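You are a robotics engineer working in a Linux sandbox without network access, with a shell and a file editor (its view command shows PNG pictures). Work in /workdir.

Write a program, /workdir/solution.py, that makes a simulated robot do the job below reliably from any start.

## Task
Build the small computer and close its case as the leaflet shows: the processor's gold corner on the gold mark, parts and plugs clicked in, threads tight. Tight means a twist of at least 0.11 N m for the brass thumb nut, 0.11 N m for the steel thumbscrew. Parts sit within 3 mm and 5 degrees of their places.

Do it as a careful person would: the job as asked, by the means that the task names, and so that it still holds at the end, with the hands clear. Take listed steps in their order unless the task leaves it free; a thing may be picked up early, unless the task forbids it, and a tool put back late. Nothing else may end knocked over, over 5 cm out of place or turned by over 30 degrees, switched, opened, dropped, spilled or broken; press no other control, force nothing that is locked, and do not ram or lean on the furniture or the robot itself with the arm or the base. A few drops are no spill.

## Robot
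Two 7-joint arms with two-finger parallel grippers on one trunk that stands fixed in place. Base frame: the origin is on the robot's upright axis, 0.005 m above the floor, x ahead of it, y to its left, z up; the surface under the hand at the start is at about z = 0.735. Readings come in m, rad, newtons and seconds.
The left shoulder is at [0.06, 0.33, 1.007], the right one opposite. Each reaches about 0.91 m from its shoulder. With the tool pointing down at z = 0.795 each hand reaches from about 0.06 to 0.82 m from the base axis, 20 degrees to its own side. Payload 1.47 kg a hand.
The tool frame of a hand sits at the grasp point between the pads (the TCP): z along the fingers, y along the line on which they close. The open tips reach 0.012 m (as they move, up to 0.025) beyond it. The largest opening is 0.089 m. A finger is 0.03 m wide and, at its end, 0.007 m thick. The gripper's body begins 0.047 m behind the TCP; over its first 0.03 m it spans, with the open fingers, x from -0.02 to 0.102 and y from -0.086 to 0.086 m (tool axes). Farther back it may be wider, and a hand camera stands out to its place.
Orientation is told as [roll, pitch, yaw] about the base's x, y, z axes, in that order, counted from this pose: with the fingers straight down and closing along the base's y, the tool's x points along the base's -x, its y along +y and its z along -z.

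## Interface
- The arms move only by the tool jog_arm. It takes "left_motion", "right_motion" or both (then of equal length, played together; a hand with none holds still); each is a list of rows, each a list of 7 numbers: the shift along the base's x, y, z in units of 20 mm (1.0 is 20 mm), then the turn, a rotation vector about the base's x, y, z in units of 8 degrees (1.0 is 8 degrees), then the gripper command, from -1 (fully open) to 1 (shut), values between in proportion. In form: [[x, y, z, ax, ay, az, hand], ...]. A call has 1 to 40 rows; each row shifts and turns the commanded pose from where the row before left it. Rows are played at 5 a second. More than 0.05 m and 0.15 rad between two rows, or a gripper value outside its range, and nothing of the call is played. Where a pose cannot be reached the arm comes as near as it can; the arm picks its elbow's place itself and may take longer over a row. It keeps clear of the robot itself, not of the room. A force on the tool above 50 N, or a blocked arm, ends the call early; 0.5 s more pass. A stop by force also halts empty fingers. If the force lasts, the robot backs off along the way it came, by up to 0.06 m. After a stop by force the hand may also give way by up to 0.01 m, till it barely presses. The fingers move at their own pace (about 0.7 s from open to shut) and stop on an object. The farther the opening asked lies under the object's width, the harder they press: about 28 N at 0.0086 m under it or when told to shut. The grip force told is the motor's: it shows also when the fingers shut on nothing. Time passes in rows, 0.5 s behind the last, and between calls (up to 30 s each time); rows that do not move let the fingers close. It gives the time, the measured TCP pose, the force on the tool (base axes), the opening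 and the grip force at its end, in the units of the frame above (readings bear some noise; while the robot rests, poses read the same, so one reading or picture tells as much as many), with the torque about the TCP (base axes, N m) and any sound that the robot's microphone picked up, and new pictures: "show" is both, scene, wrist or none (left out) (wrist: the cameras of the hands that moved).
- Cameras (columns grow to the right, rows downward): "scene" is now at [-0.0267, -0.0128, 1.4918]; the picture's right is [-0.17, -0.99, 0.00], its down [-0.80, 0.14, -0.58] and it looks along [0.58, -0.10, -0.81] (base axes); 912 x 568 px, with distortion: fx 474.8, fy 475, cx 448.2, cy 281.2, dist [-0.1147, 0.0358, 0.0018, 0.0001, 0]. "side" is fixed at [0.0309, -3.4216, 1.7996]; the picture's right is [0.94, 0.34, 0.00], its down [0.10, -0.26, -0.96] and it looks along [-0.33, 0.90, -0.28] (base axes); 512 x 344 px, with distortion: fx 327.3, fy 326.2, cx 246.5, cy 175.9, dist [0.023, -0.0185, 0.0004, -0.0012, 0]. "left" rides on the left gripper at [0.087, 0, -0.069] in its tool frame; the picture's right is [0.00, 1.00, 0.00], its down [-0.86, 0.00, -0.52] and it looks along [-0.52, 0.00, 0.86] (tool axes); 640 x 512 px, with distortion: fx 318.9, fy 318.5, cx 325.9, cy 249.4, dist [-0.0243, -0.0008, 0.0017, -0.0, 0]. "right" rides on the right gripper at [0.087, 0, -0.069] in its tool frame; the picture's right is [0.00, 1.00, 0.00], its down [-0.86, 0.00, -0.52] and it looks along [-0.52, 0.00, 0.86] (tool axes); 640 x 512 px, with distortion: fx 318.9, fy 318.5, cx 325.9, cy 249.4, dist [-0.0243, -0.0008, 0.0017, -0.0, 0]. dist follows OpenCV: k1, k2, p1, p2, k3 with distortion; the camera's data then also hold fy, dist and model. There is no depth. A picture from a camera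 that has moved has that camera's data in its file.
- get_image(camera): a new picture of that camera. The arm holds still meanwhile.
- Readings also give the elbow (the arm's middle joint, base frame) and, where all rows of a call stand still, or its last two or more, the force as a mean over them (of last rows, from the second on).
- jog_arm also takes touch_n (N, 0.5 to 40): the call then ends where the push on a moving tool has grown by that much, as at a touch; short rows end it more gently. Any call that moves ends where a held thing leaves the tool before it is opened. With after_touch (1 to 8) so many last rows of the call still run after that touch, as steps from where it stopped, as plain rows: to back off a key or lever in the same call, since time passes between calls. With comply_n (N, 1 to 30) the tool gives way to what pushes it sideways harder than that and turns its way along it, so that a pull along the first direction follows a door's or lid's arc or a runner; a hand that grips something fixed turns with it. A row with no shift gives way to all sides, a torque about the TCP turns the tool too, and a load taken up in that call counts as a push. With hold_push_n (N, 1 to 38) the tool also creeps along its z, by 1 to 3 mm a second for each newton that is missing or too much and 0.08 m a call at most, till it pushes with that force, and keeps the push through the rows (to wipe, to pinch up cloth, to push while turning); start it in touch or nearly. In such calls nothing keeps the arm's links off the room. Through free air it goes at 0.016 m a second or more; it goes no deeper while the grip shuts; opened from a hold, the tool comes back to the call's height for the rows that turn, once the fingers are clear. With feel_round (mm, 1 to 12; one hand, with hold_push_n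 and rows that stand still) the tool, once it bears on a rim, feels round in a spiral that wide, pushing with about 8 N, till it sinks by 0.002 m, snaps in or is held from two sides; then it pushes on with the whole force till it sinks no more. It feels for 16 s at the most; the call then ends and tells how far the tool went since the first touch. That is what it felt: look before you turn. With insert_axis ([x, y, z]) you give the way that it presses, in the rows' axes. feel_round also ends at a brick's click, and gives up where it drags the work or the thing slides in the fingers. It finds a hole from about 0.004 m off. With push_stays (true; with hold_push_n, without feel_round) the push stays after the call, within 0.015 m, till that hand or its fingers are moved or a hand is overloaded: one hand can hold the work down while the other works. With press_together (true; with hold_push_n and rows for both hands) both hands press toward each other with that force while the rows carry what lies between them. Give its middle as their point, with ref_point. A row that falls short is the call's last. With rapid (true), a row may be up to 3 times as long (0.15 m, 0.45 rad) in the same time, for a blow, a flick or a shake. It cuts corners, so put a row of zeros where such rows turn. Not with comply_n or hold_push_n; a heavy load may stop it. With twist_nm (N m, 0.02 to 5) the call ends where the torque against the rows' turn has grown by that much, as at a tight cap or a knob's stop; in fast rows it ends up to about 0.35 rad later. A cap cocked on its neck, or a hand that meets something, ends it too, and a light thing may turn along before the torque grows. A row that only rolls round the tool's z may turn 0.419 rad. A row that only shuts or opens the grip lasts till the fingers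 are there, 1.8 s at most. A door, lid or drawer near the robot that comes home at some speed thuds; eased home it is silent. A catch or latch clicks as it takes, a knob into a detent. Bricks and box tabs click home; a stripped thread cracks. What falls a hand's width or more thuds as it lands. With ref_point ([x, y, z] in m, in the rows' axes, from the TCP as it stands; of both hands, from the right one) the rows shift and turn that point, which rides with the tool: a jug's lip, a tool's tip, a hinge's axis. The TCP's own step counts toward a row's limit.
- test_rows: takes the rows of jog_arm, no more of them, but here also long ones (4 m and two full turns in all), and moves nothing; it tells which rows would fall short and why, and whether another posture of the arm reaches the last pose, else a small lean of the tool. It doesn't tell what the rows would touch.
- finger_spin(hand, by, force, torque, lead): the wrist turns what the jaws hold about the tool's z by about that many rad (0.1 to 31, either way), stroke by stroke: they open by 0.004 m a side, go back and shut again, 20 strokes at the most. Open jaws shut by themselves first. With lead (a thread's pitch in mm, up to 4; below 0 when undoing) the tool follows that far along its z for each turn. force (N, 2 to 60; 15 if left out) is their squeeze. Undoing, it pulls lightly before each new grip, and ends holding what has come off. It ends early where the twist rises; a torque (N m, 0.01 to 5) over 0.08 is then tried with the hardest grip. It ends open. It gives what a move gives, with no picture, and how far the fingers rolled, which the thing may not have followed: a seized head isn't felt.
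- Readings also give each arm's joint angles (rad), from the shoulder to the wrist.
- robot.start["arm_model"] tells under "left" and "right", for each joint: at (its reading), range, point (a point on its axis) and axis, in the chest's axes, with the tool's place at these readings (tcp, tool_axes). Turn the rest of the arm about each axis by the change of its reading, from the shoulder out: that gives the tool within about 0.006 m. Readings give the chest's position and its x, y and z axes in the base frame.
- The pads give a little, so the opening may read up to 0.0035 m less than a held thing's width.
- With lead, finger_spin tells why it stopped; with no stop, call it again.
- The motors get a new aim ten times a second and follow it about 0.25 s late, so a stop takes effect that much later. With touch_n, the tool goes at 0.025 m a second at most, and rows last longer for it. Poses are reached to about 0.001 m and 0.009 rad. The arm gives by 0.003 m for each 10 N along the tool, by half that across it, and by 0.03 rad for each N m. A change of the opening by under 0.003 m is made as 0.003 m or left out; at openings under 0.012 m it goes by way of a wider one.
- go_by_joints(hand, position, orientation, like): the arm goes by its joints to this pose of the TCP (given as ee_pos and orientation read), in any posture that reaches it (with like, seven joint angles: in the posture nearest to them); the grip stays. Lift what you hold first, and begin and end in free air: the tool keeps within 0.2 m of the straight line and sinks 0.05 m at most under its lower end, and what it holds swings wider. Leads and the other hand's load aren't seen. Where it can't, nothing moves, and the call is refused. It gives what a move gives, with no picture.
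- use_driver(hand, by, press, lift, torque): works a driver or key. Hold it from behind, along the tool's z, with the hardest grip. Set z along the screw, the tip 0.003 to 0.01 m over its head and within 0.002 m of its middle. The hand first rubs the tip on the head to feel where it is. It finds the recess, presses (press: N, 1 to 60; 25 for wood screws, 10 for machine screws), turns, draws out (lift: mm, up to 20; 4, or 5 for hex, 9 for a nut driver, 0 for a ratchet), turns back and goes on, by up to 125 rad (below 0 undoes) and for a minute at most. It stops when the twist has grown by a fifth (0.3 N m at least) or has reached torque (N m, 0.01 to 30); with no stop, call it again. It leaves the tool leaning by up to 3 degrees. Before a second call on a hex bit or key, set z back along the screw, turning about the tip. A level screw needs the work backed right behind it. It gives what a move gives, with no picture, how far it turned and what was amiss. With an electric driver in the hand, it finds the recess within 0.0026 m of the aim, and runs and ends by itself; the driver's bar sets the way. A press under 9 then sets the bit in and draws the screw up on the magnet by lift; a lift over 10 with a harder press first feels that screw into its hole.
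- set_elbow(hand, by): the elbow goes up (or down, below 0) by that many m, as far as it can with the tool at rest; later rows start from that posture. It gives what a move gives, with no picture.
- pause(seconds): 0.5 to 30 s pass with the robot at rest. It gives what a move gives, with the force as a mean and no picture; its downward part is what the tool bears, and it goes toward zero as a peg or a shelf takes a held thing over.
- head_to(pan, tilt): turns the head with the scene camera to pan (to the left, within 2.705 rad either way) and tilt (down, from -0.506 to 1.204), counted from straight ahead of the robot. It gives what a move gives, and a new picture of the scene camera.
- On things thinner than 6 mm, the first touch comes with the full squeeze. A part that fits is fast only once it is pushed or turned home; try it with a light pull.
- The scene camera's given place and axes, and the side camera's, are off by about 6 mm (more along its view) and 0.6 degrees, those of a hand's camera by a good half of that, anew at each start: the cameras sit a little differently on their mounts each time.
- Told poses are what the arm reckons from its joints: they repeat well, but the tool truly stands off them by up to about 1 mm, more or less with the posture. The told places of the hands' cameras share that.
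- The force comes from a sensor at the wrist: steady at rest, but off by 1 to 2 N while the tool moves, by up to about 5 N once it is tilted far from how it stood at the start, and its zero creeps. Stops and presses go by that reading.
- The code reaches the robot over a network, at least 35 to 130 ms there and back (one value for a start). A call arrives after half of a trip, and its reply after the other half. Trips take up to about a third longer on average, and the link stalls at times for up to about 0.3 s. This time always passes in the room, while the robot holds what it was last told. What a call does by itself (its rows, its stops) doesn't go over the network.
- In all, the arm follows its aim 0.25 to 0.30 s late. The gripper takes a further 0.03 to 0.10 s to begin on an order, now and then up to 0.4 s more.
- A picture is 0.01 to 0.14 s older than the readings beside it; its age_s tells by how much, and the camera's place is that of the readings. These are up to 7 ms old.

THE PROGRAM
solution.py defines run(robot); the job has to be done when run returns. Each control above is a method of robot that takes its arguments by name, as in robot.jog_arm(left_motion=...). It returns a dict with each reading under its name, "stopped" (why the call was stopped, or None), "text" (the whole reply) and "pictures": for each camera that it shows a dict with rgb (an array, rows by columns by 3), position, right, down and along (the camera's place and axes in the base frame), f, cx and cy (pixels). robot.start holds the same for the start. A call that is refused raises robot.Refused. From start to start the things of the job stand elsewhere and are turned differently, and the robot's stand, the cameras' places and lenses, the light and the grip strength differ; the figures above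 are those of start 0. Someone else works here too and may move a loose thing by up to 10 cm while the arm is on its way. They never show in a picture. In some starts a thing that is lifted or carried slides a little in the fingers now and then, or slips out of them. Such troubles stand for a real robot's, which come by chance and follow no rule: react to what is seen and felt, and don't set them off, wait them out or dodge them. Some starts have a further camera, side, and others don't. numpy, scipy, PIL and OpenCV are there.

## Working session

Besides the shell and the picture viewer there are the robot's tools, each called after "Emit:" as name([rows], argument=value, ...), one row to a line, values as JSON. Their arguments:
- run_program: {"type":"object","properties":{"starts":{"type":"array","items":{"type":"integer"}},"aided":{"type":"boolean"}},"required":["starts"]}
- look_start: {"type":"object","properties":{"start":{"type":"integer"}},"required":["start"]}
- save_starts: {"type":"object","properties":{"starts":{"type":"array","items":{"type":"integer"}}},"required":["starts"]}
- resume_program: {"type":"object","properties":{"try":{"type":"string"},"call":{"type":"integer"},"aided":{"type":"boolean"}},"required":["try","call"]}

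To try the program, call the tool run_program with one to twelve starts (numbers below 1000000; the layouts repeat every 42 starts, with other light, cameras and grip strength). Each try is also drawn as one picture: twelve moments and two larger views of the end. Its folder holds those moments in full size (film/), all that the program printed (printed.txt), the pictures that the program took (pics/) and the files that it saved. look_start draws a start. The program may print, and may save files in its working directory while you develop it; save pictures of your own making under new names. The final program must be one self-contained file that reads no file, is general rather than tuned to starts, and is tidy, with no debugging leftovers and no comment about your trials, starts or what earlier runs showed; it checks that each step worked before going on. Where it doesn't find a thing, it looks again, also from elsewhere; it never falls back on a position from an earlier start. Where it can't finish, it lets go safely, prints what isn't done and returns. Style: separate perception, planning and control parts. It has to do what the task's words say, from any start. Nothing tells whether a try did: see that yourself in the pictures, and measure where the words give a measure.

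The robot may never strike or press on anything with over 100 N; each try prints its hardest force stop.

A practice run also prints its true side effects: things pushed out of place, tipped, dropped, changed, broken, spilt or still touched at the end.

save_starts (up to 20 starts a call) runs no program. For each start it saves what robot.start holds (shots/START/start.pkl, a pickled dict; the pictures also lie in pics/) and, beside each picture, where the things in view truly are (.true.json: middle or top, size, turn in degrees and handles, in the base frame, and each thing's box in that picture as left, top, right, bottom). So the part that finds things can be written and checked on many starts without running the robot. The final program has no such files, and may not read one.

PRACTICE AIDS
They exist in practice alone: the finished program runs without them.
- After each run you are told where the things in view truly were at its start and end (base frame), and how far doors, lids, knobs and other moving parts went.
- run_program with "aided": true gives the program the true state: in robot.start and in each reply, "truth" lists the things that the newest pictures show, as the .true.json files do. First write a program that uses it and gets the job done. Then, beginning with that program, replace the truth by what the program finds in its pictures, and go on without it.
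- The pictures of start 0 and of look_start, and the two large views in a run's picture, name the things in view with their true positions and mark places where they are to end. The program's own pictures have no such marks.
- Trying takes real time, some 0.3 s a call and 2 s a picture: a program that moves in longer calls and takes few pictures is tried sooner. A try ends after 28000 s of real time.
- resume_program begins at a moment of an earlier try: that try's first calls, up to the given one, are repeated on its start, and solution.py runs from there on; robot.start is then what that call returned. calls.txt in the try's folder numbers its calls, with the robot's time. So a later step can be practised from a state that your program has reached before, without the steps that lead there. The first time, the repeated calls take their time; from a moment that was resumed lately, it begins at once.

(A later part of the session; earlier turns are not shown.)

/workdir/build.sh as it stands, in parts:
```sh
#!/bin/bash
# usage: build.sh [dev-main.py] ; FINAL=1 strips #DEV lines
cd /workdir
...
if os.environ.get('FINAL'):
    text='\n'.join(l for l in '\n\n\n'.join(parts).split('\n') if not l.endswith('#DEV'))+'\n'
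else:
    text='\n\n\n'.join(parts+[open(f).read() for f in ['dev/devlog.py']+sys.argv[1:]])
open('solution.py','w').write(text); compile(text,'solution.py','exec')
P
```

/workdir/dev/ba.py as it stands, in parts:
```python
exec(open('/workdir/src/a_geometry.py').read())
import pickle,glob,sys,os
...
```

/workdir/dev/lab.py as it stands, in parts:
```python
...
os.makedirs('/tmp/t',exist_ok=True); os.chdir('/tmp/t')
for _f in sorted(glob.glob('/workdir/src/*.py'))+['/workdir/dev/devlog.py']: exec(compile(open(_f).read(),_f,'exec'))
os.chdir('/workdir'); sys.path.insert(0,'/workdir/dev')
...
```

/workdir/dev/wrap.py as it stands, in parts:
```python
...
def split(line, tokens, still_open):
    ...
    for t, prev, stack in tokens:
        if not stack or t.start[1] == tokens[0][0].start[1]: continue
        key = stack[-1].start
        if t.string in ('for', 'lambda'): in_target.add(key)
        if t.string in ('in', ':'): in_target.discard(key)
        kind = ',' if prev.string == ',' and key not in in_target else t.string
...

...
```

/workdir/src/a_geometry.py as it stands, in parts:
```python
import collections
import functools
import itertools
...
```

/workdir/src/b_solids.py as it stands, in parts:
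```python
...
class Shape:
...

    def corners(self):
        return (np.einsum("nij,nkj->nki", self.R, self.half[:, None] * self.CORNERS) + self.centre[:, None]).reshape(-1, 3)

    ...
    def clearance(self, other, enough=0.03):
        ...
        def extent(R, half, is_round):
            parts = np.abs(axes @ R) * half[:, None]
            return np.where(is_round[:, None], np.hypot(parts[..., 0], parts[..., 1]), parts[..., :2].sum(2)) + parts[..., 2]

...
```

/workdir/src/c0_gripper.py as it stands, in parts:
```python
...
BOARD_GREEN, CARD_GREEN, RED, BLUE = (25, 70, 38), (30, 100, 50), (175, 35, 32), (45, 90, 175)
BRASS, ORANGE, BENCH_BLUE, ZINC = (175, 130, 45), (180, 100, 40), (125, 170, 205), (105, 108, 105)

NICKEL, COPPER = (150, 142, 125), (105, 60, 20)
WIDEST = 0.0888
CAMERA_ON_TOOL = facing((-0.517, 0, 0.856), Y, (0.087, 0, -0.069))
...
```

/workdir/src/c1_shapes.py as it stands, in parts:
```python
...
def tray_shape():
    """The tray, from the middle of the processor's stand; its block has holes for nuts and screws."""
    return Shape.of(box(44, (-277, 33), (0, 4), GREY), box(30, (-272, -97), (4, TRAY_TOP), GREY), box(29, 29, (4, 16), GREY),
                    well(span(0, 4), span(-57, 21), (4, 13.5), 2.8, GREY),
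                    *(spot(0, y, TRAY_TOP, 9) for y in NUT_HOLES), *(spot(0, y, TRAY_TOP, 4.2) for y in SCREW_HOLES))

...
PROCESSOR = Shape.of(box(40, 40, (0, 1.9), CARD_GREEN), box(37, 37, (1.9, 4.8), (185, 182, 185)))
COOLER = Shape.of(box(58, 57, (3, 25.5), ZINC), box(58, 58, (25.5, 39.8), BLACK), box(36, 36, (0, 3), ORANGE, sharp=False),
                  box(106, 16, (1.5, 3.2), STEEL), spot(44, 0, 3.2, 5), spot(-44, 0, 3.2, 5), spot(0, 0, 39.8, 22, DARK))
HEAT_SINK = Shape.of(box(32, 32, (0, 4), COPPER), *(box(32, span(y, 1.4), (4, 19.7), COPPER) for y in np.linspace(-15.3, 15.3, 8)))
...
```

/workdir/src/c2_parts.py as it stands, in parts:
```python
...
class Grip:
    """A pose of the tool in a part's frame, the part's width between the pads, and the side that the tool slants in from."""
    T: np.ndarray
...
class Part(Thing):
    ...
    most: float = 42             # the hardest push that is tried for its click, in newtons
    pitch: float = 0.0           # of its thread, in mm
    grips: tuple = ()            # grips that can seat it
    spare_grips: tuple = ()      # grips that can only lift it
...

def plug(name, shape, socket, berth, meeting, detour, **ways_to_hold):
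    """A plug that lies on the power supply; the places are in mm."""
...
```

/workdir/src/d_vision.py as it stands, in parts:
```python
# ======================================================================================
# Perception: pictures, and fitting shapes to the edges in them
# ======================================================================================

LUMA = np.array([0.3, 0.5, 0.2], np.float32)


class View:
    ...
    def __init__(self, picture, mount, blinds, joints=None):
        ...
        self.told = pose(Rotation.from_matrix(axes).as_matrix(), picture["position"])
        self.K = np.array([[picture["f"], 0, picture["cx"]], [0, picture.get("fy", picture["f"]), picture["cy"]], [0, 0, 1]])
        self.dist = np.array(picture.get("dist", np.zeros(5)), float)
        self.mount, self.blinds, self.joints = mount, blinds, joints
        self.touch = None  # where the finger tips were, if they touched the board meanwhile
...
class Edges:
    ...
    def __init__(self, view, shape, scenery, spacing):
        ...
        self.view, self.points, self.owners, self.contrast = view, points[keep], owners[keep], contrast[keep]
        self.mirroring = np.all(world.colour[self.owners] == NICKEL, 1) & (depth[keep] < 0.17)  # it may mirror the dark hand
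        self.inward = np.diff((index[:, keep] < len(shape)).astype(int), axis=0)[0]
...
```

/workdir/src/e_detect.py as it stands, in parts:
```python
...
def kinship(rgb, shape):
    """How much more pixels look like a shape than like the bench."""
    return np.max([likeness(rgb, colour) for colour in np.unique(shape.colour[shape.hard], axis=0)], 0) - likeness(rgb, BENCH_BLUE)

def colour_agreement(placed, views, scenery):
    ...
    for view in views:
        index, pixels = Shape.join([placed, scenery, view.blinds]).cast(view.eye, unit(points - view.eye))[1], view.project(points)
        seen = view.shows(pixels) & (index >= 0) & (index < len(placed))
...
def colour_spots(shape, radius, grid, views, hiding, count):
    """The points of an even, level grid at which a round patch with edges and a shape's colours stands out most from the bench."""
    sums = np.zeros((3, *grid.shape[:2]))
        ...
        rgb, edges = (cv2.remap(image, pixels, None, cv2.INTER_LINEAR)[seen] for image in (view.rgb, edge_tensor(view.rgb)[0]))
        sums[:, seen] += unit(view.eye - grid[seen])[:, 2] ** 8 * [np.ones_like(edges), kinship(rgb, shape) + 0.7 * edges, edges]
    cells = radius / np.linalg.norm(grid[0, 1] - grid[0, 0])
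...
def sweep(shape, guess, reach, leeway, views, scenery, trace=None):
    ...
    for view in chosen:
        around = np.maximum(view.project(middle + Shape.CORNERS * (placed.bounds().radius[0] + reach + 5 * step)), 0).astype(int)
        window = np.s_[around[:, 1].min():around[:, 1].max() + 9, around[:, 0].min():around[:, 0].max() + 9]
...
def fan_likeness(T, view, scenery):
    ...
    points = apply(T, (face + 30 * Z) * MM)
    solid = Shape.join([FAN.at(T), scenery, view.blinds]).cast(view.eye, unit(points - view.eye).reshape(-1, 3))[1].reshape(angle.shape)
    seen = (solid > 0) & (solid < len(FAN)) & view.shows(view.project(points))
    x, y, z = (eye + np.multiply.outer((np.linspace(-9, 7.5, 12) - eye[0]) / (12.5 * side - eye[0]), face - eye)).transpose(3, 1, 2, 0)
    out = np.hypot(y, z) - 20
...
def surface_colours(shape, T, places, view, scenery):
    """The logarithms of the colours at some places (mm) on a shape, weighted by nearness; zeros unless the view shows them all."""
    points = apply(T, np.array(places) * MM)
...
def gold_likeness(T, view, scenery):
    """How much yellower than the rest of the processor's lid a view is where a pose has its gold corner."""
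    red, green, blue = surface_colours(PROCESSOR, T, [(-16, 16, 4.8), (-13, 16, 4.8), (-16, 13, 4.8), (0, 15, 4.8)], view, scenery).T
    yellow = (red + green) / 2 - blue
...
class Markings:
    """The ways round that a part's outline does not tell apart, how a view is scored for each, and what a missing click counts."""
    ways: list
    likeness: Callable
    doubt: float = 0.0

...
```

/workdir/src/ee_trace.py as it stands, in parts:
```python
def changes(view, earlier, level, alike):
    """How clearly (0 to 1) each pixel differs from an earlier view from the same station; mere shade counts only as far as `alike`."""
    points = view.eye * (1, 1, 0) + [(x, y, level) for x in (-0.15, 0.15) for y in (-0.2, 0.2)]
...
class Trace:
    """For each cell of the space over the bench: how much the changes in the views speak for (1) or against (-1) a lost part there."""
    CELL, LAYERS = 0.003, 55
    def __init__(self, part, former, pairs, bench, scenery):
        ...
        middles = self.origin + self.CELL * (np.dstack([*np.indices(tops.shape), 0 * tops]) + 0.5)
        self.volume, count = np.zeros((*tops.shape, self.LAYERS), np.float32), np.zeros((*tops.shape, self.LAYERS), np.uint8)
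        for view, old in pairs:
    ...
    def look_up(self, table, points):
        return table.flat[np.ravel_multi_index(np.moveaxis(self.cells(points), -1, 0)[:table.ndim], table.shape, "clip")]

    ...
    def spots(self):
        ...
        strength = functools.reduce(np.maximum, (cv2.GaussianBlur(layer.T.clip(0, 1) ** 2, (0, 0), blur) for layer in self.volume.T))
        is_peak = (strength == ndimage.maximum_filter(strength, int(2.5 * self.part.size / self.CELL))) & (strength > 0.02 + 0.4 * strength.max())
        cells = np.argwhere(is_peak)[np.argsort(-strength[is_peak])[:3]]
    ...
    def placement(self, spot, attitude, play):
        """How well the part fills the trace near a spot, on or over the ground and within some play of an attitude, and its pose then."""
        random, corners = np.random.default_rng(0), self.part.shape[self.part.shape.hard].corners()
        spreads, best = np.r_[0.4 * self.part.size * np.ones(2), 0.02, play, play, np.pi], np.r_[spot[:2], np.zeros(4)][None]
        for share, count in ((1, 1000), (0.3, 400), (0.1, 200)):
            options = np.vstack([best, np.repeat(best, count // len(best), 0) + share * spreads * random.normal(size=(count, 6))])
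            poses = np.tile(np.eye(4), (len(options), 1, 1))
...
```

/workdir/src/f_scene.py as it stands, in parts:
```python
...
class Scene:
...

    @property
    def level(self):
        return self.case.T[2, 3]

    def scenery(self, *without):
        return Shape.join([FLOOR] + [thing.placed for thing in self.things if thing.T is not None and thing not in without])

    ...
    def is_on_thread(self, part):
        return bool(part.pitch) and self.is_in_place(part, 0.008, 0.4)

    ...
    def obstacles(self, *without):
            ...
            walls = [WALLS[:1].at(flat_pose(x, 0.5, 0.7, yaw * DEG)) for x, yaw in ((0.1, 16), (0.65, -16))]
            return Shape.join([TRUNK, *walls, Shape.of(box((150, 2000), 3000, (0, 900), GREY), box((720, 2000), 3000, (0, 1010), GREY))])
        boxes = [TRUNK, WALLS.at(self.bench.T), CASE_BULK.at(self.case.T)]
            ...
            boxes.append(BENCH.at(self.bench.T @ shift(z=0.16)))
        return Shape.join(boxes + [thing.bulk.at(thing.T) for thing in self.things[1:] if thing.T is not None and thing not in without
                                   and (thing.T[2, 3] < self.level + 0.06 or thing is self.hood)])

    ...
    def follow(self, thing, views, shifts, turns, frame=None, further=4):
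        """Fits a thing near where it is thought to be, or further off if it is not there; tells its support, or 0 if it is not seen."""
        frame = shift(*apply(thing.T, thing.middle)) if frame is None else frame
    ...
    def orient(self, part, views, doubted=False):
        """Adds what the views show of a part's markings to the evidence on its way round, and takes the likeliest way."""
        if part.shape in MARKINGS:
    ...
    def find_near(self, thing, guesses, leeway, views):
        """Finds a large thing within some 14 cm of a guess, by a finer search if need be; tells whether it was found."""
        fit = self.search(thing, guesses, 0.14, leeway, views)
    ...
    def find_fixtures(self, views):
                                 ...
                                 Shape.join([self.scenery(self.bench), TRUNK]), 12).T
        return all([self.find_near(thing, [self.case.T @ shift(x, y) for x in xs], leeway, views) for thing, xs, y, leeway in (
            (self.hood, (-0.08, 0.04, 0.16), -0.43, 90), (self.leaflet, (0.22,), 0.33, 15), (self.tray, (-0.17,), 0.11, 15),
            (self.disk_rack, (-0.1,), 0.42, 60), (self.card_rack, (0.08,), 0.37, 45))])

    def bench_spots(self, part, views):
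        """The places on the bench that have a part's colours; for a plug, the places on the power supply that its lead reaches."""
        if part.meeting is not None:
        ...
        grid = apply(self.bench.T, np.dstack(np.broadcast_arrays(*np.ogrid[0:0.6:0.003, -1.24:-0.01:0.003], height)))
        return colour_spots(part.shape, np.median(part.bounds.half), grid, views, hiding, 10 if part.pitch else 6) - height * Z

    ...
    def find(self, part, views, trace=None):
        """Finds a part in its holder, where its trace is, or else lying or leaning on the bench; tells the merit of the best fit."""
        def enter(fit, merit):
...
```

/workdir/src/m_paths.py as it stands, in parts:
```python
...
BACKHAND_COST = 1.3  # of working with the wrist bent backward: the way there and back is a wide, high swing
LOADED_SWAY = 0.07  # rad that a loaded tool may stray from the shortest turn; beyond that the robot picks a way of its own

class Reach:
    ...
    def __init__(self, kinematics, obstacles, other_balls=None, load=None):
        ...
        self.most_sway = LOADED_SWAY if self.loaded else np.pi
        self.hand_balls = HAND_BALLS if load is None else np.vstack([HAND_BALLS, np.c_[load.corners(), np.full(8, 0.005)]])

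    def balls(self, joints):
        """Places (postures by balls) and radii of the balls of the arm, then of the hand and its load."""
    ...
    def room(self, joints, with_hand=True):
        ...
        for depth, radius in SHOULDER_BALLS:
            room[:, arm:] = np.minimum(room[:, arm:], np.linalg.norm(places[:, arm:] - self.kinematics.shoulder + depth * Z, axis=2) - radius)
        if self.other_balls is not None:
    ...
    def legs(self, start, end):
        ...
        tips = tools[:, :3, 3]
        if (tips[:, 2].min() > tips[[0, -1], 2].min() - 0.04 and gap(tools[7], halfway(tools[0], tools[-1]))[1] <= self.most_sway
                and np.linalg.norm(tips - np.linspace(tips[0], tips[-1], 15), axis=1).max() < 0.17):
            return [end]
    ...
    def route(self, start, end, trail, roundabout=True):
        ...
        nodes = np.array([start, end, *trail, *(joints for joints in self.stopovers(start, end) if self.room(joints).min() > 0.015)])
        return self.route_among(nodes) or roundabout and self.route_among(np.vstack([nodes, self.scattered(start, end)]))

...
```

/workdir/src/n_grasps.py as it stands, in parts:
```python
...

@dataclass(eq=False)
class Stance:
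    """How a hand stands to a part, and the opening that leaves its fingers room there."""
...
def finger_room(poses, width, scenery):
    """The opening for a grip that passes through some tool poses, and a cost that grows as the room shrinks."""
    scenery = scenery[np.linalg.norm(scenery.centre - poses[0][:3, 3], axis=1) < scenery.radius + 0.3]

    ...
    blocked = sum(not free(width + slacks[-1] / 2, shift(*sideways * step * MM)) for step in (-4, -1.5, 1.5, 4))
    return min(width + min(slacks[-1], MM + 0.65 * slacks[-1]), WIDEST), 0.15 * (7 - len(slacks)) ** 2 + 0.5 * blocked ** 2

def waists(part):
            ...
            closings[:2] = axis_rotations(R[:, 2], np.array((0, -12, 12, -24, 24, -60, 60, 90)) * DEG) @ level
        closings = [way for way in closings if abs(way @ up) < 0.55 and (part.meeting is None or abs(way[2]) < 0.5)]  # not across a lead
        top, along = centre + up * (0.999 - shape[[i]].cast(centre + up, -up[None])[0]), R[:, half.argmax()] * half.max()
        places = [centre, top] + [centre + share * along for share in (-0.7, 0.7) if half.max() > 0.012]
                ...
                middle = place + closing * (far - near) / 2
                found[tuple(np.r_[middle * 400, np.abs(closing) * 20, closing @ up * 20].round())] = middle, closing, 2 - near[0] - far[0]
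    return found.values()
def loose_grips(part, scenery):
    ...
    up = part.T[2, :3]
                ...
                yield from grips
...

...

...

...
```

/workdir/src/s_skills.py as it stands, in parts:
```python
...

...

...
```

```bash
cd /workdir && cat > /tmp/tidy1.py <<'P'
exec(open('/workdir/dev/rep.py').read())
f='src/a_geometry.py'
rep(f,'import collections\n','''"""Builds the small computer as its leaflet shows, and closes the case.

Models:      the things as boxes and cylinders, with their seats and the ways to hold them.
Perception:  finds the things in the pictures of the hands' cameras, by their edges and colours (Scene).
Planning:    chooses postures, routes, grips, hand-overs and viewpoints (Planner).
Control:     moves the hands, and checks each step by sight, force and sound (Hand, Builder).
"""
import collections
''')
f='src/b_solids.py'
rep(f,'@dataclass\nclass Solid:','''# ======================================================================================
# Models: the shapes of the things, their seats, and the ways to hold them
# ======================================================================================

@dataclass
class Solid:''')
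rep(f,'''        return (np.einsum("nij,nkj->nki", self.R, self.half[:, None] * self.CORNERS) + self.centre[:, None]).reshape(-1, 3)''',
'''        offsets = np.einsum("nij,nkj->nki", self.R, self.half[:, None] * self.CORNERS)
        return (offsets + self.centre[:, None]).reshape(-1, 3)''')
rep(f,'''            return np.where(is_round[:, None], np.hypot(parts[..., 0], parts[..., 1]), parts[..., :2].sum(2)) + parts[..., 2]''',
'''            across = np.where(is_round[:, None], np.hypot(parts[..., 0], parts[..., 1]), parts[..., :2].sum(2))
            return across + parts[..., 2]''')
f='src/c0_gripper.py'
rep(f,'(105, 108, 105)\n\nNICKEL, COPPER = (150, 142, 125), (105, 60, 20)\nWIDEST = 0.0888','(105, 108, 105)\nNICKEL, COPPER = (150, 142, 125), (105, 60, 20)\n\nWIDEST = 0.0888  # opening of a gripper')
f='src/c1_shapes.py'
rep(f,'''    return Shape.of(box(44, (-277, 33), (0, 4), GREY), box(30, (-272, -97), (4, TRAY_TOP), GREY), box(29, 29, (4, 16), GREY),
                    well(''','''    return Shape.of(box(44, (-277, 33), (0, 4), GREY), box(30, (-272, -97), (4, TRAY_TOP), GREY),
                    box(29, 29, (4, 16), GREY), well(''')
rep(f,'''BLACK), box(36, 36, (0, 3), ORANGE, sharp=False),
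                  box(106, 16, (1.5, 3.2), STEEL), spot(44''','''BLACK),
                  box(36, 36, (0, 3), ORANGE, sharp=False), box(106, 16, (1.5, 3.2), STEEL),
                  spot(44''')
f='src/c2_parts.py'
rep(f,"A pose of the tool in a part's frame, the part's width between the pads, and the side that the tool slants in from.","A pose of the tool in a part's frame, the width between the pads, and the side that the tool slants in from.")
between(f,'def plug(',None,'''UPRIGHT, OVERTURNED, ON_SIDES = (0, 0), (180, 0), ((90, 0), (-90, 0))
FAN_TURNS = [face @ side for face in turns(2) for side in turns(4, X, 30)]
CELL_TURNS = [face @ side for face in turns(2) for side in turns(12, X, 10)]


def processor():
    by_sides = pinch((0, 0, 1.1), -Z, Y, 38) + pinch((0, 0, 1.1), -Z, X, 38)
    leaning = pinch((11, 0, 6.2), -bearing(180, 20), Y, 38, 3)
    by_corners = [grip for z in (2, 3.5) for azimuth in (45, 135)
                  for grip in pinch((0, 0, z), -Z, bearing(azimuth), 55.5, z)]
    return Part("processor", PROCESSOR, (UPRIGHT, OVERTURNED), home=("tray", shift_mm(z=16)),
                seat=shift_mm(-2.8, 54, 21.7), depth=3.2 * MM, drop=4 * MM, grips=by_sides + leaning + by_corners)


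def cooler():
    return Part("cooler", COOLER, (UPRIGHT, OVERTURNED, (90, 0)), twins=turns(2),
                seat=shift_mm(-3, 53.8, 27), depth=12.2 * MM,
                grips=top_pinch(24 * Z, Y, 58) + pinch((0, 0, 24), -Z, X, 58, 0.3))


def thumb_nuts():
    return [Part(f"{name} thumb nut", NUT, ((0, 82.7), OVERTURNED), twins=turns(12),
                 seat=shift_mm(x, y, 29.7), depth=10.9 * MM, rest=5 * MM, threaded=True,
                 grips=pinch((0, 0, 39.5), -Z, Y, 18) + pinch((6.5, 0, 43), -bearing(180, 15), Y, 18, 1),
                 spare_grips=(pinch((3, 0, 18), X, Y, 8) + pinch((2.5, 0, 2), bearing(0, 97.3), Y, 8, 0.3)
                              + pinch((5, 0, 52), X, Y, 18, 0.3)))
            for name, (x, y) in zip(("rear", "front"), STUD_PLACES)]


def clock_cell():
    return Part("clock cell", CELL, ((0, 90),), twins=turns(2), home=("tray", shift_mm(0, -57, 4)),
                seat=shift_mm(-86, 77, 15.5), depth=8.2 * MM, rest=3.5 * MM, most=27,
                grips=pinch((0, 0, 11.5), -Z, X, 3.2) + pinch((0, 0, 15), -Z, X, 3.2, 1),
                spare_grips=pinch((1.6, 0, -2), X, Y, 20, 1))


def heat_sink():
    return Part("heat sink", HEAT_SINK, (UPRIGHT, OVERTURNED, (90, 0), (0, 90)), twins=turns(2),
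                seat=shift_mm(-60, 130, 17), depth=3.3 * MM, rest=1.5 * MM,
                grips=[grip for aside in (0, 12) for way in (Y, X)
                       for grip in pinch(8 * Z + aside * np.cross(way, Z), -Z, way, 32, aside / 6)],
                presses=pinch((0, 0, 19.7), -Z, X, 0))


def memory_modules():
    return [Part(f"{name} memory module", MEMORY, (*ON_SIDES, OVERTURNED),
                 home=("card holder", shift_mm(0, place, 4.5)), evidence=(30, 0, 0, 0),
                 seat=shift_mm(-2.9, y + 0.25, 15.3), depth=18.2 * MM, rest=3.7 * MM,
                 grips=top_pinch(19 * Z, Y, 6.8), presses=pinch((0, 0, 34), -Z, X, 0) + pinch((0, 0, 34), -Z, Y, 0))
            for name, y, place in (("left", 2, 25), ("right", -22, 63))]


def cards():
    return [Part(f"{name} card", shape, ((90, -8.7), (-90, -0.7), (0, 90)),
                 home=("card holder", shift_mm(0, place, 4.5)),
                 seat=shift_mm(62, y, 16), depth=8.3 * MM, rest=1.5 * MM, standoff=10 * MM,
                 grips=[grip for x, z, lean in ((-2, 48, 0), (0, 49, 14), (2, 50, 25))
                        for grip in pinch((x, 0, z), -bearing(180, lean), Y, 1.6, lean / 10)],
                 spare_grips=pinch((-30, 0, 30), X, Y, 1.6, 0.5), presses=pinch((-2, 0, 64.3), -Z, X, 0))
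            for name, shape, y, place in (("sound", SOUND_CARD, 111, -60), ("network", NETWORK_CARD, 151, -14))]


def case_fan():
    return Part("case fan", FAN, ((0, -90), UPRIGHT),
                seat=shift_mm(99.7, 28, 50), depth=24 * MM, rest=1.5 * MM, standoff=8 * MM,
                grips=[grip for x, z, lean in ((-13, 45, 5), (-11, 43, 17), (-9, 42, 30))
                       for grip in pinch((x, 0, z), -bearing(180, lean), Y, 60, lean / 60)],
                spare_grips=[Grip(way @ grip.T, grip.width)
                             for way in FAN_TURNS for grip in pinch((-2, 0, 24), -X, Y, 60)],
                presses=pinch((-4, 0, 60), -Z, Y, 0) + pinch((-3, 0, 61), -bearing(180, 10), X, 0))


def plug(name, shape, socket, berth, meeting, detour, **ways_to_hold):
    """A plug that lies on the power supply; the places are in mm."""
    berth = shift_mm(*berth) @ turn(X * -90 * DEG)
    return Part(name, shape, ON_SIDES, home=("case", berth), berth=berth,
                meeting=shift_mm(*meeting) @ turn(X * -55 * DEG), detour=detour,
                seat=shift_mm(*socket, 17.3), depth=9.4 * MM, rest=3.7 * MM, **ways_to_hold)


def data_plug():
    return plug("data plug", DATA_PLUG, (-60, -50), (6.5, -159, 49.3), (-54, -115, 67), (12, 0, 1),
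                grips=top_pinch((-10, 0, 19), Y, 8.3, -0.7 * X),
                spare_grips=pinch((0, 2.2, 0), Y, X, 15.7) + pinch((0, -0.8, 2), Y, X, 15.7, 4))


def power_plug():
    deep, shallow = (top_pinch((-4, 0, z), Y, 10.6, -0.7 * X) for z in (14.5, 17))
    return plug("power plug", POWER_PLUG, (22.2, -48.6), (57, -159, 50.7), (20, -115, 62), (2, 0, 7),
                grips=deep[:2] + shallow[2:],
                spare_grips=(pinch((31, 3.3, 14.6), Y, Z, 29.3)
                             + pinch((33, 1.8, 14.6), unit(Y + 0.14 * X), Z, 29.3, 2.5)))


def disks():
    return [Part(f"{name} disk", DISK, ((0, 90),), twins=turns(2), home=("disk holder", shift_mm(place, 0, 5)),
                 seat=shift_mm(x, y, 11.8), depth=36.2 * MM, rest=1.5 * MM,
                 grips=top_pinch(78 * Z, X, 7), presses=pinch((0, 0, 100), -Z, Y, 0))
            for name, (x, y), place in zip(("rear", "middle", "front"), BAY_PLACES, (-40, 0, 40))]


def case_hood():
    return Part("hood", HOOD, seat=shift_mm(2, 2, 5), depth=118 * MM, grips=top_pinch((-10, 0, 128), X, 17.4))


def thumbscrews():
    bites = (0, 13.5, 0, 0), (0, 17.3, 0, 0.2), (0, 18.5, 0, 0.8), (6.5, 18, 26, 1), (6.5, 20.5, 26, 1.5)
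    return [Part(f"{name} thumbscrew", SCREW, ((0, 90), (0, 59), OVERTURNED), twins=turns(12),
                 seat=shift_mm(x, y, 115), depth=8.3 * MM, rest=3.9 * MM, threaded=True,
                 grips=[grip for x, z, lean, cost in bites
                        for grip in pinch((x, 0, z), -bearing(180, lean), Y, 18, cost)],
                 spare_grips=(pinch((6, 0, 0.3), X, Y, 18) + pinch((4, 0, 26), X, Y, 18) + pinch((0, 0, 7), Z, Y, 3.5)
                              + pinch((4, 0, -8.7), X, Y, 3.5) + pinch((10, 0, 20), bearing(0, 121), Y, 18)))
            for name, (x, y) in zip(("left", "right"), SCREW_PLACES)]


def parts_in_order():
    """The parts in the order of the leaflet."""
    return [processor(), cooler(), *thumb_nuts(), clock_cell(), heat_sink(), *memory_modules(), *cards(), case_fan(),
            data_plug(), power_plug(), *disks(), case_hood(), *thumbscrews()]
''')
rep(f,"    pitch: float = 0.0           # of its thread, in mm\n","    threaded: bool = False       # whether it is screwed down\n")
f='src/d_vision.py'
rep(f,'''np.array([[picture["f"], 0, picture["cx"]], [0, picture.get("fy", picture["f"]), picture["cy"]], [0, 0, 1]])''','''np.array([[picture["f"], 0, picture["cx"]],
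                           [0, picture.get("fy", picture["f"]), picture["cy"]],
                           [0, 0, 1]])''')
rep(f,"# it may mirror the dark hand","# Bright nickel close to the camera may mirror the dark hand.")
f='src/e_detect.py'
rep(f,'''    return np.max([likeness(rgb, colour) for colour in np.unique(shape.colour[shape.hard], axis=0)], 0) - likeness(rgb, BENCH_BLUE)''',
'''    colours = np.unique(shape.colour[shape.hard], axis=0)
    return np.max([likeness(rgb, colour) for colour in colours], 0) - likeness(rgb, BENCH_BLUE)''')
rep(f,'''        index, pixels = Shape.join([placed, scenery, view.blinds]).cast(view.eye, unit(points - view.eye))[1], view.project(points)''',
'''        index = Shape.join([placed, scenery, view.blinds]).cast(view.eye, unit(points - view.eye))[1]
        pixels = view.project(points)''')
rep(f,"The points of an even, level grid at which a round patch with edges and a shape's colours stands out most from the bench.","The points of an even, level grid at which a round patch with edges and a shape's colours stands out most.")
rep(f,'''        sums[:, seen] += unit(view.eye - grid[seen])[:, 2] ** 8 * [np''','''        steepness = unit(view.eye - grid[seen])[:, 2] ** 8
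        sums[:, seen] += steepness * [np''')
rep(f,'''        around = np.maximum(view.project(middle + Shape.CORNERS * (placed.bounds().radius[0] + reach + 5 * step)), 0).astype(int)''',
'''        extent = placed.bounds().radius[0] + reach + 5 * step
        around = np.maximum(view.project(middle + Shape.CORNERS * extent), 0).astype(int)''')
rep(f,'''    solid = Shape.join([FAN.at(T), scenery, view.blinds]).cast(''','''    world = Shape.join([FAN.at(T), scenery, view.blinds])
    solid = world.cast(''')
rep(f,'''    x, y, z = (eye + np.multiply.outer((np.linspace(-9, 7.5, 12) - eye[0]) / (12.5 * side - eye[0]), face - eye))''',
'''    depths = (np.linspace(-9, 7.5, 12) - eye[0]) / (12.5 * side - eye[0])
    x, y, z = (eye + np.multiply.outer(depths, face - eye))''')
rep(f,"The logarithms of the colours at some places (mm) on a shape, weighted by nearness; zeros unless the view shows them all.","The log colours at some places (mm) on a shape, weighted by nearness; zeros unless the view shows them all.")
rep(f,'''    red, green, blue = surface_colours(PROCESSOR, T, [(-16, 16, 4.8), (-13, 16, 4.8), (-16, 13, 4.8), (0, 15, 4.8)], view, scenery).T''',
'''    places = (-16, 16, 4.8), (-13, 16, 4.8), (-16, 13, 4.8), (0, 15, 4.8)
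    red, green, blue = surface_colours(PROCESSOR, T, places, view, scenery).T''')
rep(f,'''    """The ways round that a part's outline does not tell apart, how a view is scored for each, and what a missing click counts."""
    ways: list
    likeness: Callable
    doubt: float = 0.0''','''    """What tells a part's way round where its outline does not."""
    ways: list          # the turns that leave its outline the same
    likeness: Callable  # scores a view for one of them
    doubt: float = 0.0  # how much a missing click speaks against the way that was tried''')
f='src/ee_trace.py'
rep(f,"How clearly (0 to 1) each pixel differs from an earlier view from the same station; mere shade counts only as far as `alike`.","How clearly (0 to 1) each pixel differs from an earlier view from the same station. Mere shade counts only as far as `alike` says.")
rep(f,"For each cell of the space over the bench: how much the changes in the views speak for (1) or against (-1) a lost part there.","For each cell over the bench: how much the changes in the views speak for (1) or against (-1) a lost part.")
rep(f,'''        self.volume, count = np.zeros((*tops.shape, self.LAYERS), np.float32), np.zeros((*tops.shape, self.LAYERS), np.uint8)''',
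'''        self.volume = np.zeros((*tops.shape, self.LAYERS), np.float32)
        count = np.zeros(self.volume.shape, np.uint8)''')
rep(f,'''        return table.flat[np.ravel_multi_index(np.moveaxis(self.cells(points), -1, 0)[:table.ndim], table.shape, "clip")]''',
'''        cells = np.moveaxis(self.cells(points), -1, 0)[:table.ndim]
        return table.flat[np.ravel_multi_index(cells, table.shape, "clip")]''')
rep(f,'''        is_peak = (strength == ndimage.maximum_filter(strength, int(2.5 * self.part.size / self.CELL))) & (''',
'''        strongest_near = ndimage.maximum_filter(strength, int(2.5 * self.part.size / self.CELL))
        is_peak = (strength == strongest_near) & (''')
rep(f,"How well the part fills the trace near a spot, on or over the ground and within some play of an attitude, and its pose then.","How well the part can fill the trace near a spot, and its pose then. It is kept on or over the ground, and within some play of an attitude.")
rep(f,'''        spreads, best = np.r_[0.4 * self.part.size * np.ones(2), 0.02, play, play, np.pi], np.r_[spot[:2], np.zeros(4)][None]''',
'''        spreads = np.r_[0.4 * self.part.size * np.ones(2), 0.02, play, play, np.pi]
        best = np.r_[spot[:2], np.zeros(4)][None]''')
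rep(f,'''            options = np.vstack([best, np.repeat(best, count // len(best), 0) + share * spreads * random.normal(size=(count, 6))])''',
'''            scatter = share * spreads * random.normal(size=(count, 6))
            options = np.vstack([best, np.repeat(best, count // len(best), 0) + scatter])''')
f='src/f_scene.py'
rep(f,'''        return Shape.join([FLOOR] + [thing.placed for thing in self.things if thing.T is not None and thing not in without])''',
'''        return Shape.join([FLOOR] + [thing.placed for thing in self.located(*without)])''')
rep(f,'''    def scenery(self''','''    def located(self, *without):
        return [thing for thing in self.things if thing.T is not None and thing not in without]

    def scenery(self''')
rep(f,'''            return Shape.join([TRUNK, *walls, Shape.of(box((150, 2000), 3000, (0, 900), GREY), box((720, 2000), 3000, (0, 1010), GREY))])''',
'''            unknown = Shape.of(box((150, 2000), 3000, (0, 900), GREY), box((720, 2000), 3000, (0, 1010), GREY))
            return Shape.join([TRUNK, *walls, unknown])''')
rep(f,'''for thing in self.things[1:] if thing.T is not None and thing not in without
                                   and (thing.T[2, 3] < self.level + 0.06 or thing is self.hood)])''','''for thing in self.located(self.case, *without)
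                                   if thing.T[2, 3] < self.level + 0.06 or thing is self.hood])''')
rep(f,"or further off if it is not there; tells its support, or 0 if it is not seen.","or further off if it is not there. Tells its support, or 0 if it is not seen.")
rep(f,"Adds what the views show of a part's markings to the evidence on its way round, and takes the likeliest way.","Adds what the views show of a part's markings to the evidence, and takes the likeliest way round.")
rep(f,"Finds a large thing within some 14 cm of a guess, by a finer search if need be; tells whether it was found.","Finds a large thing within some 14 cm of a guess, by a finer search if need be; tells whether it did.")
rep(f,'''        return all([self.find_near(thing, [self.case.T @ shift(x, y) for x in xs], leeway, views) for thing, xs, y, leeway in (
            (self.hood, (-0.08, 0.04, 0.16), -0.43, 90), (self.leaflet, (0.22,), 0.33, 15), (self.tray, (-0.17,), 0.11, 15),
            (self.disk_rack, (-0.1,), 0.42, 60), (self.card_rack, (0.08,), 0.37, 45))])''',
'''        regions = ((self.hood, (-0.08, 0.04, 0.16), -0.43, 90),
                   (self.leaflet, (0.22,), 0.33, 15),
                   (self.tray, (-0.17,), 0.11, 15),
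                   (self.disk_rack, (-0.1,), 0.42, 60),
                   (self.card_rack, (0.08,), 0.37, 45))
        return all([self.find_near(thing, [self.case.T @ shift(x, y) for x in xs], leeway, views)
                    for thing, xs, y, leeway in regions])''')
rep(f,"The places on the bench that have a part's colours; for a plug, the places on the power supply that its lead reaches.","The places on the bench that have a part's colours. For a plug they are the places on the power supply that its lead reaches.")
rep(f,'''        return colour_spots(part.shape, np.median(part.bounds.half), grid, views, hiding, 10 if part.pitch else 6) - height * Z''',
'''        count = 10 if part.pitch else 6
        return colour_spots(part.shape, np.median(part.bounds.half), grid, views, hiding, count) - height * Z''')
rep(f,"or else lying or leaning on the bench; tells the merit","or else lying or leaning on the bench. Tells the merit")
rep(f,"bool(part.pitch)","part.pitch")
f='src/m_paths.py'
rep(f,"# rad that a loaded tool may stray from the shortest turn; beyond that the robot picks a way of its own","# rad that a loaded tool may stray from the shortest turn before the robot picks its own way")
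rep(f,'''        self.hand_balls = HAND_BALLS if load is None else np.vstack([HAND_BALLS, np.c_[load.corners(), np.full(8, 0.005)]])''',
'''        self.hand_balls = HAND_BALLS
        if self.loaded:
            self.hand_balls = np.vstack([HAND_BALLS, np.c_[load.corners(), np.full(8, 0.005)]])''')
rep(f,'''            room[:, arm:] = np.minimum(room[:, arm:], np.linalg.norm(places[:, arm:] - self.kinematics.shoulder + depth * Z, axis=2) - radius)''',
'''            apart = np.linalg.norm(places[:, arm:] - self.kinematics.shoulder + depth * Z, axis=2) - radius
            room[:, arm:] = np.minimum(room[:, arm:], apart)''')
rep(f,'''- 0.04 and gap(tools[7]''','''- 0.04
                and gap(tools[7]''')
rep(f,'''        return self.route_among(nodes) or roundabout and self.route_among(np.vstack([nodes, self.scattered(start, end)]))''',
'''        route = self.route_among(nodes)
        if roundabout and not route:
            route = self.route_among(np.vstack([nodes, self.scattered(start, end)]))
        return route''')
f='src/n_grasps.py'
rep(f,'''    return min(width + min(slacks[-1], MM + 0.65 * slacks[-1]), WIDEST), 0.15''','''    opening = min(width + min(slacks[-1], MM + 0.65 * slacks[-1]), WIDEST)
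    return opening, 0.15''')
rep(f,'''        closings = [way for way in closings if abs(way @ up) < 0.55 and (part.meeting is None or abs(way[2]) < 0.5)]  # not across a lead
        top, along = centre + up * (0.999 - shape[[i]].cast(centre + up, -up[None])[0]), R[:, half.argmax()] * half.max()''',
'''        closings = [way for way in closings if abs(way @ up) < 0.55]
        if part.meeting is not None:  # not across a lead
            closings = [way for way in closings if abs(way[2]) < 0.5]
        top = centre + up * (0.999 - shape[[i]].cast(centre + up, -up[None])[0])
        along = R[:, half.argmax()] * half.max()''')
rep(f,'''                found[tuple(np.r_[middle * 400, np.abs(closing) * 20, closing @ up * 20].round())] = ''','''                cell = tuple(np.r_[middle * 400, np.abs(closing) * 20, closing @ up * 20].round())
                found[cell] = ''')
rep(f,'''    scenery = scenery[np.linalg.norm(scenery.centre - poses[0][:3, 3], axis=1) < scenery.radius + 0.3]''','''    scenery = scenery.near(poses[0][:3, 3], 0.3)''')
rep(f,'''    up = part.T[2, :3]
    scenery = scenery[np.linalg.norm(scenery.centre - part.T[:3, 3], axis=1) < scenery.radius + 0.25].at(inverse(part.T))
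''','''    def room(grip, slack, shape):
        return gripper_shape(grip.width + slack).at(grip.T).clearance(shape, 0.002)

    up, scenery = part.T[2, :3], scenery.near(part.T[:3, 3], 0.25).at(inverse(part.T))
''')
rep('src/b_solids.py','''    def corners(self''','''    def near(self, point, distance):
        """The solids that may reach to within a distance of a point."""
        return self[np.linalg.norm(self.centre - point, axis=1) < self.radius + distance]

    def corners(self''')
rep(f,'''            grips = [grip for grip in pinch(tips, along, closing, round(width / MM, 1), 3 / min(bite, 15 - abs(aside)) + 30 * lever + abs(lean))
                     if all(gripper_shape(grip.width + slack).at(grip.T).clearance(scenery, 0.002) > 0.2 * MM for slack in (3 * MM, 0))]
            if grips and gripper_shape(grips[0].width + 1.5 * MM).at(grips[0].T).clearance(part.shape, 0.002) > 0.5 * MM:''',
'''            cost = 3 / min(bite, 15 - abs(aside)) + 30 * lever + abs(lean)
            grips = [grip for grip in pinch(tips, along, closing, round(width / MM, 1), cost)
                     if all(room(grip, slack, scenery) > 0.2 * MM for slack in (3 * MM, 0))]
            if grips and room(grips[0], 1.5 * MM, part.shape) > 0.5 * MM:''')
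rep(f,"The grips that have room on a part beside a first one: each with its twin, its opening and a cost for little room.","The grips that have room on a part beside a first one: each with its twin, its opening and a cost.")
rep(f,'''                found.append((new, twin, min(new.width + TAKING_SLACK, WIDEST), 4 * max(0, 1.5 - room / MM) - 50 * room))''',
'''                cost = 4 * max(0, 1.5 - room / MM) - 50 * room
                found.append((new, twin, min(new.width + TAKING_SLACK, WIDEST), cost))''')
rep(f,'''        places, radii = Reach(partner.kinematics, None, load=partner.load).balls(partner.joints if partner_joints is None else partner_joints)''',
'''        joints = partner.joints if partner_joints is None else partner_joints
        places, radii = Reach(partner.kinematics, None, load=partner.load).balls(joints)''')
rep(f,'''        return bool(cheapest(self.stances(hand.part, shift(z=0.002) @ T, hand, hand.grip, upward, twins=hand.part.twins[:1])))''',
'''        stances = self.stances(hand.part, shift(z=0.002) @ T, hand, hand.grip, upward, twins=hand.part.twins[:1])
        return cheapest(stances) is not None''')
rep(f,'''        for spot in spots[np.argsort(0.05 * np.linalg.norm(spots - hand.aim[:3, 3], axis=1) - np.minimum(room, 0.06))[:40]]:''',
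'''        costs = 0.05 * np.linalg.norm(spots - hand.aim[:3, 3], axis=1) - np.minimum(room, 0.06)
        held = Shape.join([part.shape, gripper_shape(hand.grip.width).at(hand.grip.T)])
        for spot in spots[np.argsort(costs)[:40]]:''')
rep(f,'''                lowest = Shape.join([part.shape, gripper_shape(hand.grip.width).at(hand.grip.T)]).at(lying).corners()[:, 2].min()
                lying = shift(z=scene.level - lowest) @ lying''','''                lying = shift(z=scene.level - held.at(lying).corners()[:, 2].min()) @ lying''')
rep(f,'''            return np.minimum(scenery.distance(points + step + 0.012 * Z), 0.04).mean() - 0.5''','''            room = np.minimum(scenery.distance(points + step + 0.012 * Z), 0.04).mean()
            return room - 0.5''')
rep(f,'''                  for x, y, yaw in itertools.product((0, 0.05, -0.05, 0.1, 0.16), (-0.43, -0.47, -0.39, -0.32), (-90, 90))]''',
'''                  for x in (0, 0.05, -0.05, 0.1, 0.16) for y in (-0.43, -0.47, -0.39, -0.32) for yaw in (-90, 90)]''')
rep(f,'''            T = shift(*apply(self.scene.case.T, (-0.05, y, 0.06))) @ turn''','''            place = apply(self.scene.case.T, (-0.05, y, 0.06))
            T = shift(*place) @ turn''')
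rep(f,'''        for T, surcharge in self.meeting_poses(giver, taken, alone) if part.meeting is None else [(case @ part.meeting, 0)]:''',
'''        options = self.meeting_poses(giver, taken, alone) if part.meeting is None else [(case @ part.meeting, 0)]
        for T, surcharge in options:''')
rep(f,'''                beside, before = self.reach(taking.hand, joints, part, hands_meet=True), backward(T @ taken, 2 * APPROACH)
                way = [beside.above(before), before, *(later @ taken for later in (T, *self.carrying(part, T, case @ part.seat)))]''',
'''                beside = self.reach(taking.hand, joints, part, hands_meet=True)
                before, onward = backward(T @ taken, 2 * APPROACH), self.carrying(part, T, case @ part.seat)
                way = [beside.above(before), before, *(later @ taken for later in (T, *onward))]''')
rep(f,"A route to the first of some sights of a target (direction, distance, camera sides) that the hand can get to.","A route to the first sight of a target (direction, distance, camera sides) that the hand can get to.")
rep(f,'''        raised = Reach(partner.kinematics, self.scene.obstacles()).posture(''','''        partner_reach = Reach(partner.kinematics, self.scene.obstacles())
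        raised = partner_reach.posture(''')
rep(f,'''            crossing = max(0, (unit(holder.kinematics.shoulder - target) - unit(hand.kinematics.shoulder - target)) @ direction)
            return variances @ (1, 1, 0.3, 0.1, 0.1, 0) * (1 + 6 * crossing)''','''            toward_holder = unit(holder.kinematics.shoulder - target) - unit(hand.kinematics.shoulder - target)
            return variances @ (1, 1, 0.3, 0.1, 0.1, 0) * (1 + 6 * max(0, toward_holder @ direction))

        def sides(direction):
            return [side * unit(np.cross(Z, direction)) - Z for side in (0, -1, 1, -9, 9)]''')
rep(f,'''        return self.route_to_see(hand, target, [(direction, distance, [side * unit(np.cross(Z, direction)) - Z for side in (0, -1, 1, -9, 9)])
                                                for _, direction, distance in sorted(sights, key=lambda sight: sight[0])])''',
'''        sights.sort(key=lambda sight: sight[0])
        return self.route_to_see(hand, target, [(way, distance, sides(way)) for _, way, distance in sights])''')
f='src/s_skills.py'
rep(f,'''        hand.glide(*(T @ hand.grip.T for T in way), pace=0.08, **({} if hand.part.meeting is None else {"touch_n": LEAD_PULL}))''',
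'''        guard = {} if hand.part.meeting is None else {"touch_n": LEAD_PULL}
        hand.glide(*(T @ hand.grip.T for T in way), pace=0.08, **guard)''')
rep(f,"Looks for a part that is not where it was thought to be: by its trace, round that place, then all over the bench.","Looks for a part that has left its place: by its trace, round that place, then all over the bench.")
rep(f,'''            if part is scene.hood and not part.home and scene.find_near(part, [flat_pose(*part.T[:2, 3], scene.level, yaw_of(part.T))], 90, views):''',
'''            standing = flat_pose(*part.T[:2, 3], scene.level, yaw_of(part.T))
            if part is scene.hood and not part.home and scene.find_near(part, [standing], 90, views):''')
rep(f,"# a board stands out round the lid; a held part cannot give way","# The processor's board stands out round its lid, and a part in the other hand cannot give way.")
rep(f,'''            way = planner.carrying(part, part.T, case @ part.meeting) if gap(part.T, case @ part.berth)[0] > 0.03 else []''',
'''            is_away = gap(part.T, case @ part.berth)[0] > 0.03
            way = planner.carrying(part, part.T, case @ part.meeting) if is_away else []''')
rep(f,'''            self.scene.follow(part, [view], (1.2, 1.2, 0.5), 0.7, facing(unit(part.centre - view.eye), Z, part.centre), (3''',
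'''            sight = facing(unit(part.centre - view.eye), Z, part.centre)
            self.scene.follow(part, [view], (1.2, 1.2, 0.5), 0.7, sight, (3''')
rep(f,'''            if hand.clicked or lowest < floor and (radius > MM or lowest < rim and part.meeting is None and part.shape is not SCREW):''',
'''            past_rim = lowest < rim and part.meeting is None and part.shape is not SCREW
            if hand.clicked or lowest < floor and (radius > MM or past_rim):''')
rep(f,"or the tool has sunk to a height; tells how low it got.","or the tool has sunk to a height. Tells how low it got.")
rep(f,"with a new grip on its axis; tells whether","with a new grip on its axis. Tells whether")
rep(f,'''        seat, zero, hand.clicked, part.origin = case.T @ place, hand.force, False, ("case", shift(z=part.rest / 2) @ place)''',
'''        seat, zero = case.T @ place, hand.force
        hand.clicked, part.origin = False, ("case", shift(z=part.rest / 2) @ place)''')
rep(f,'''            if hand.part and (hand.part is not part or part.engaged or hand.fumbles > (2 if self.planner.is_free(part) else ATTEMPTS)):''',
'''            most_fumbles = 2 if self.planner.is_free(part) else ATTEMPTS
            if hand.part and (hand.part is not part or part.engaged or hand.fumbles > most_fumbles):''')
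rep(f,'''            hand = next((hand for hand in self.hands if hand.part), None) or self.pick(''','''            hand = self.holder() or self.pick(''')
rep(f,'''        if not any(hand.part for hand in self.hands):''','''        if not self.holder():''')
rep(f,'''        if any(hand.part for hand in self.hands):''','''        if self.holder():''')
rep(f,'''    def look(self, hand):''','''    def holder(self):
        """The hand that holds a part, if one does."""
        return next((hand for hand in self.hands if hand.part), None)

    def look(self, hand):''')
import glob,re
for g in glob.glob('/workdir/src/*.py'):
    s=open(g).read(); n=s.replace('.pitch','.threaded')
    n=re.sub(r'((?:hand\.)?part|thing)\.meeting is not None',r'\1.has_lead',n); n=re.sub(r'((?:hand\.)?part|thing)\.meeting is None',r'not \1.has_lead',n)
    if n!=s: open(g,'w').write(n)
rep('src/c2_parts.py','''    @property
    def clicks(self):''','''    @property
    def has_lead(self):
        return self.meeting is not None

    @property
    def clicks(self):''')
rep('src/s_skills.py','{} if not hand.part.has_lead else {"touch_n": LEAD_PULL}','{"touch_n": LEAD_PULL} if hand.part.has_lead else {}')
rep('src/n_grasps.py','(part.seat if not part.has_lead else part.meeting)','(part.meeting if part.has_lead else part.seat)')
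rep('src/n_grasps.py','self.meeting_poses(giver, taken, alone) if not part.has_lead else [(case @ part.meeting, 0)]','[(case @ part.meeting, 0)] if part.has_lead else self.meeting_poses(giver, taken, alone)')
rep('dev/wrap.py','''        if not stack or t.start[1] == tokens[0][0].start[1]: continue
        key = stack[-1].start
        if t.string in ('for', 'lambda'): in_target.add(key)
''','''        if not stack: continue
        key = stack[-1].start
        if t.string in ('for', 'lambda'): in_target.add(key)
        if t.start[1] == tokens[0][0].start[1]: continue
''')
rep('build.sh',"if not l.endswith('#DEV'))+'\\n'\n","if not l.endswith('#DEV'))+'\\n'\n    sys.path.insert(0,'dev'); import wrap; text=wrap.wrap(text)\n")
P
cat dev/rep.py; python3 /tmp/tidy1.py && grep -ln "\.pitch" dev/*.py; sed -i 's/\.pitch/.threaded/g' dev/*.py; grep -n "has_lead" src/*.py | cut -c1-170; FINAL=1 ./build.sh && wc solution.py
```

```text
def rep(f,a,b):
    f='/workdir/'+f; s=open(f).read(); assert s.count(a)==1,(f,a,s.count(a)); open(f,'w').write(s.replace(a,b))
def between(f,a,b,new):
    f='/workdir/'+f; s=open(f).read(); assert s.count(a)==1,(f,a,s.count(a)); i=s.index(a); j=s.index(b,i+1) if b else len(s); open(f,'w').write(s[:i]+new+s[j:])
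dev/exp.py
dev/t_h2.py
dev/t_survey.py
dev/t_where.py
src/c2_parts.py:79:    def has_lead(self):
src/f_scene.py:195:        return (thing in self.parts and not thing.has_lead and self.is_perched(thing, T)
src/f_scene.py:278:        if part.has_lead:
src/n_grasps.py:70:        if part.has_lead:  # not across a lead
src/n_grasps.py:157:        return not part.has_lead and part is not self.scene.hood and not part.engaged
src/n_grasps.py:161:        if part.has_lead:
src/n_grasps.py:189:        if part.has_lead and not hand.part:
src/n_grasps.py:222:        if part.engaged or part.has_lead and giver.side == "left":
src/n_grasps.py:244:        carried = self.carrying(part, part.T, self.scene.case.T @ (part.meeting if part.has_lead else part.seat))
src/n_grasps.py:330:        options = [(case @ part.meeting, 0)] if part.has_lead else self.meeting_poses(giver, taken, alone)
src/s_skills.py:84:        guard = {"touch_n": LEAD_PULL} if hand.part.has_lead else {}
src/s_skills.py:250:        hand.at_lead = part.has_lead
src/s_skills.py:323:        elif part.has_lead:
src/s_skills.py:485:            past_rim = lowest < rim and not part.has_lead and part.shape is not SCREW
  3083  19507 161781 solution.py
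```

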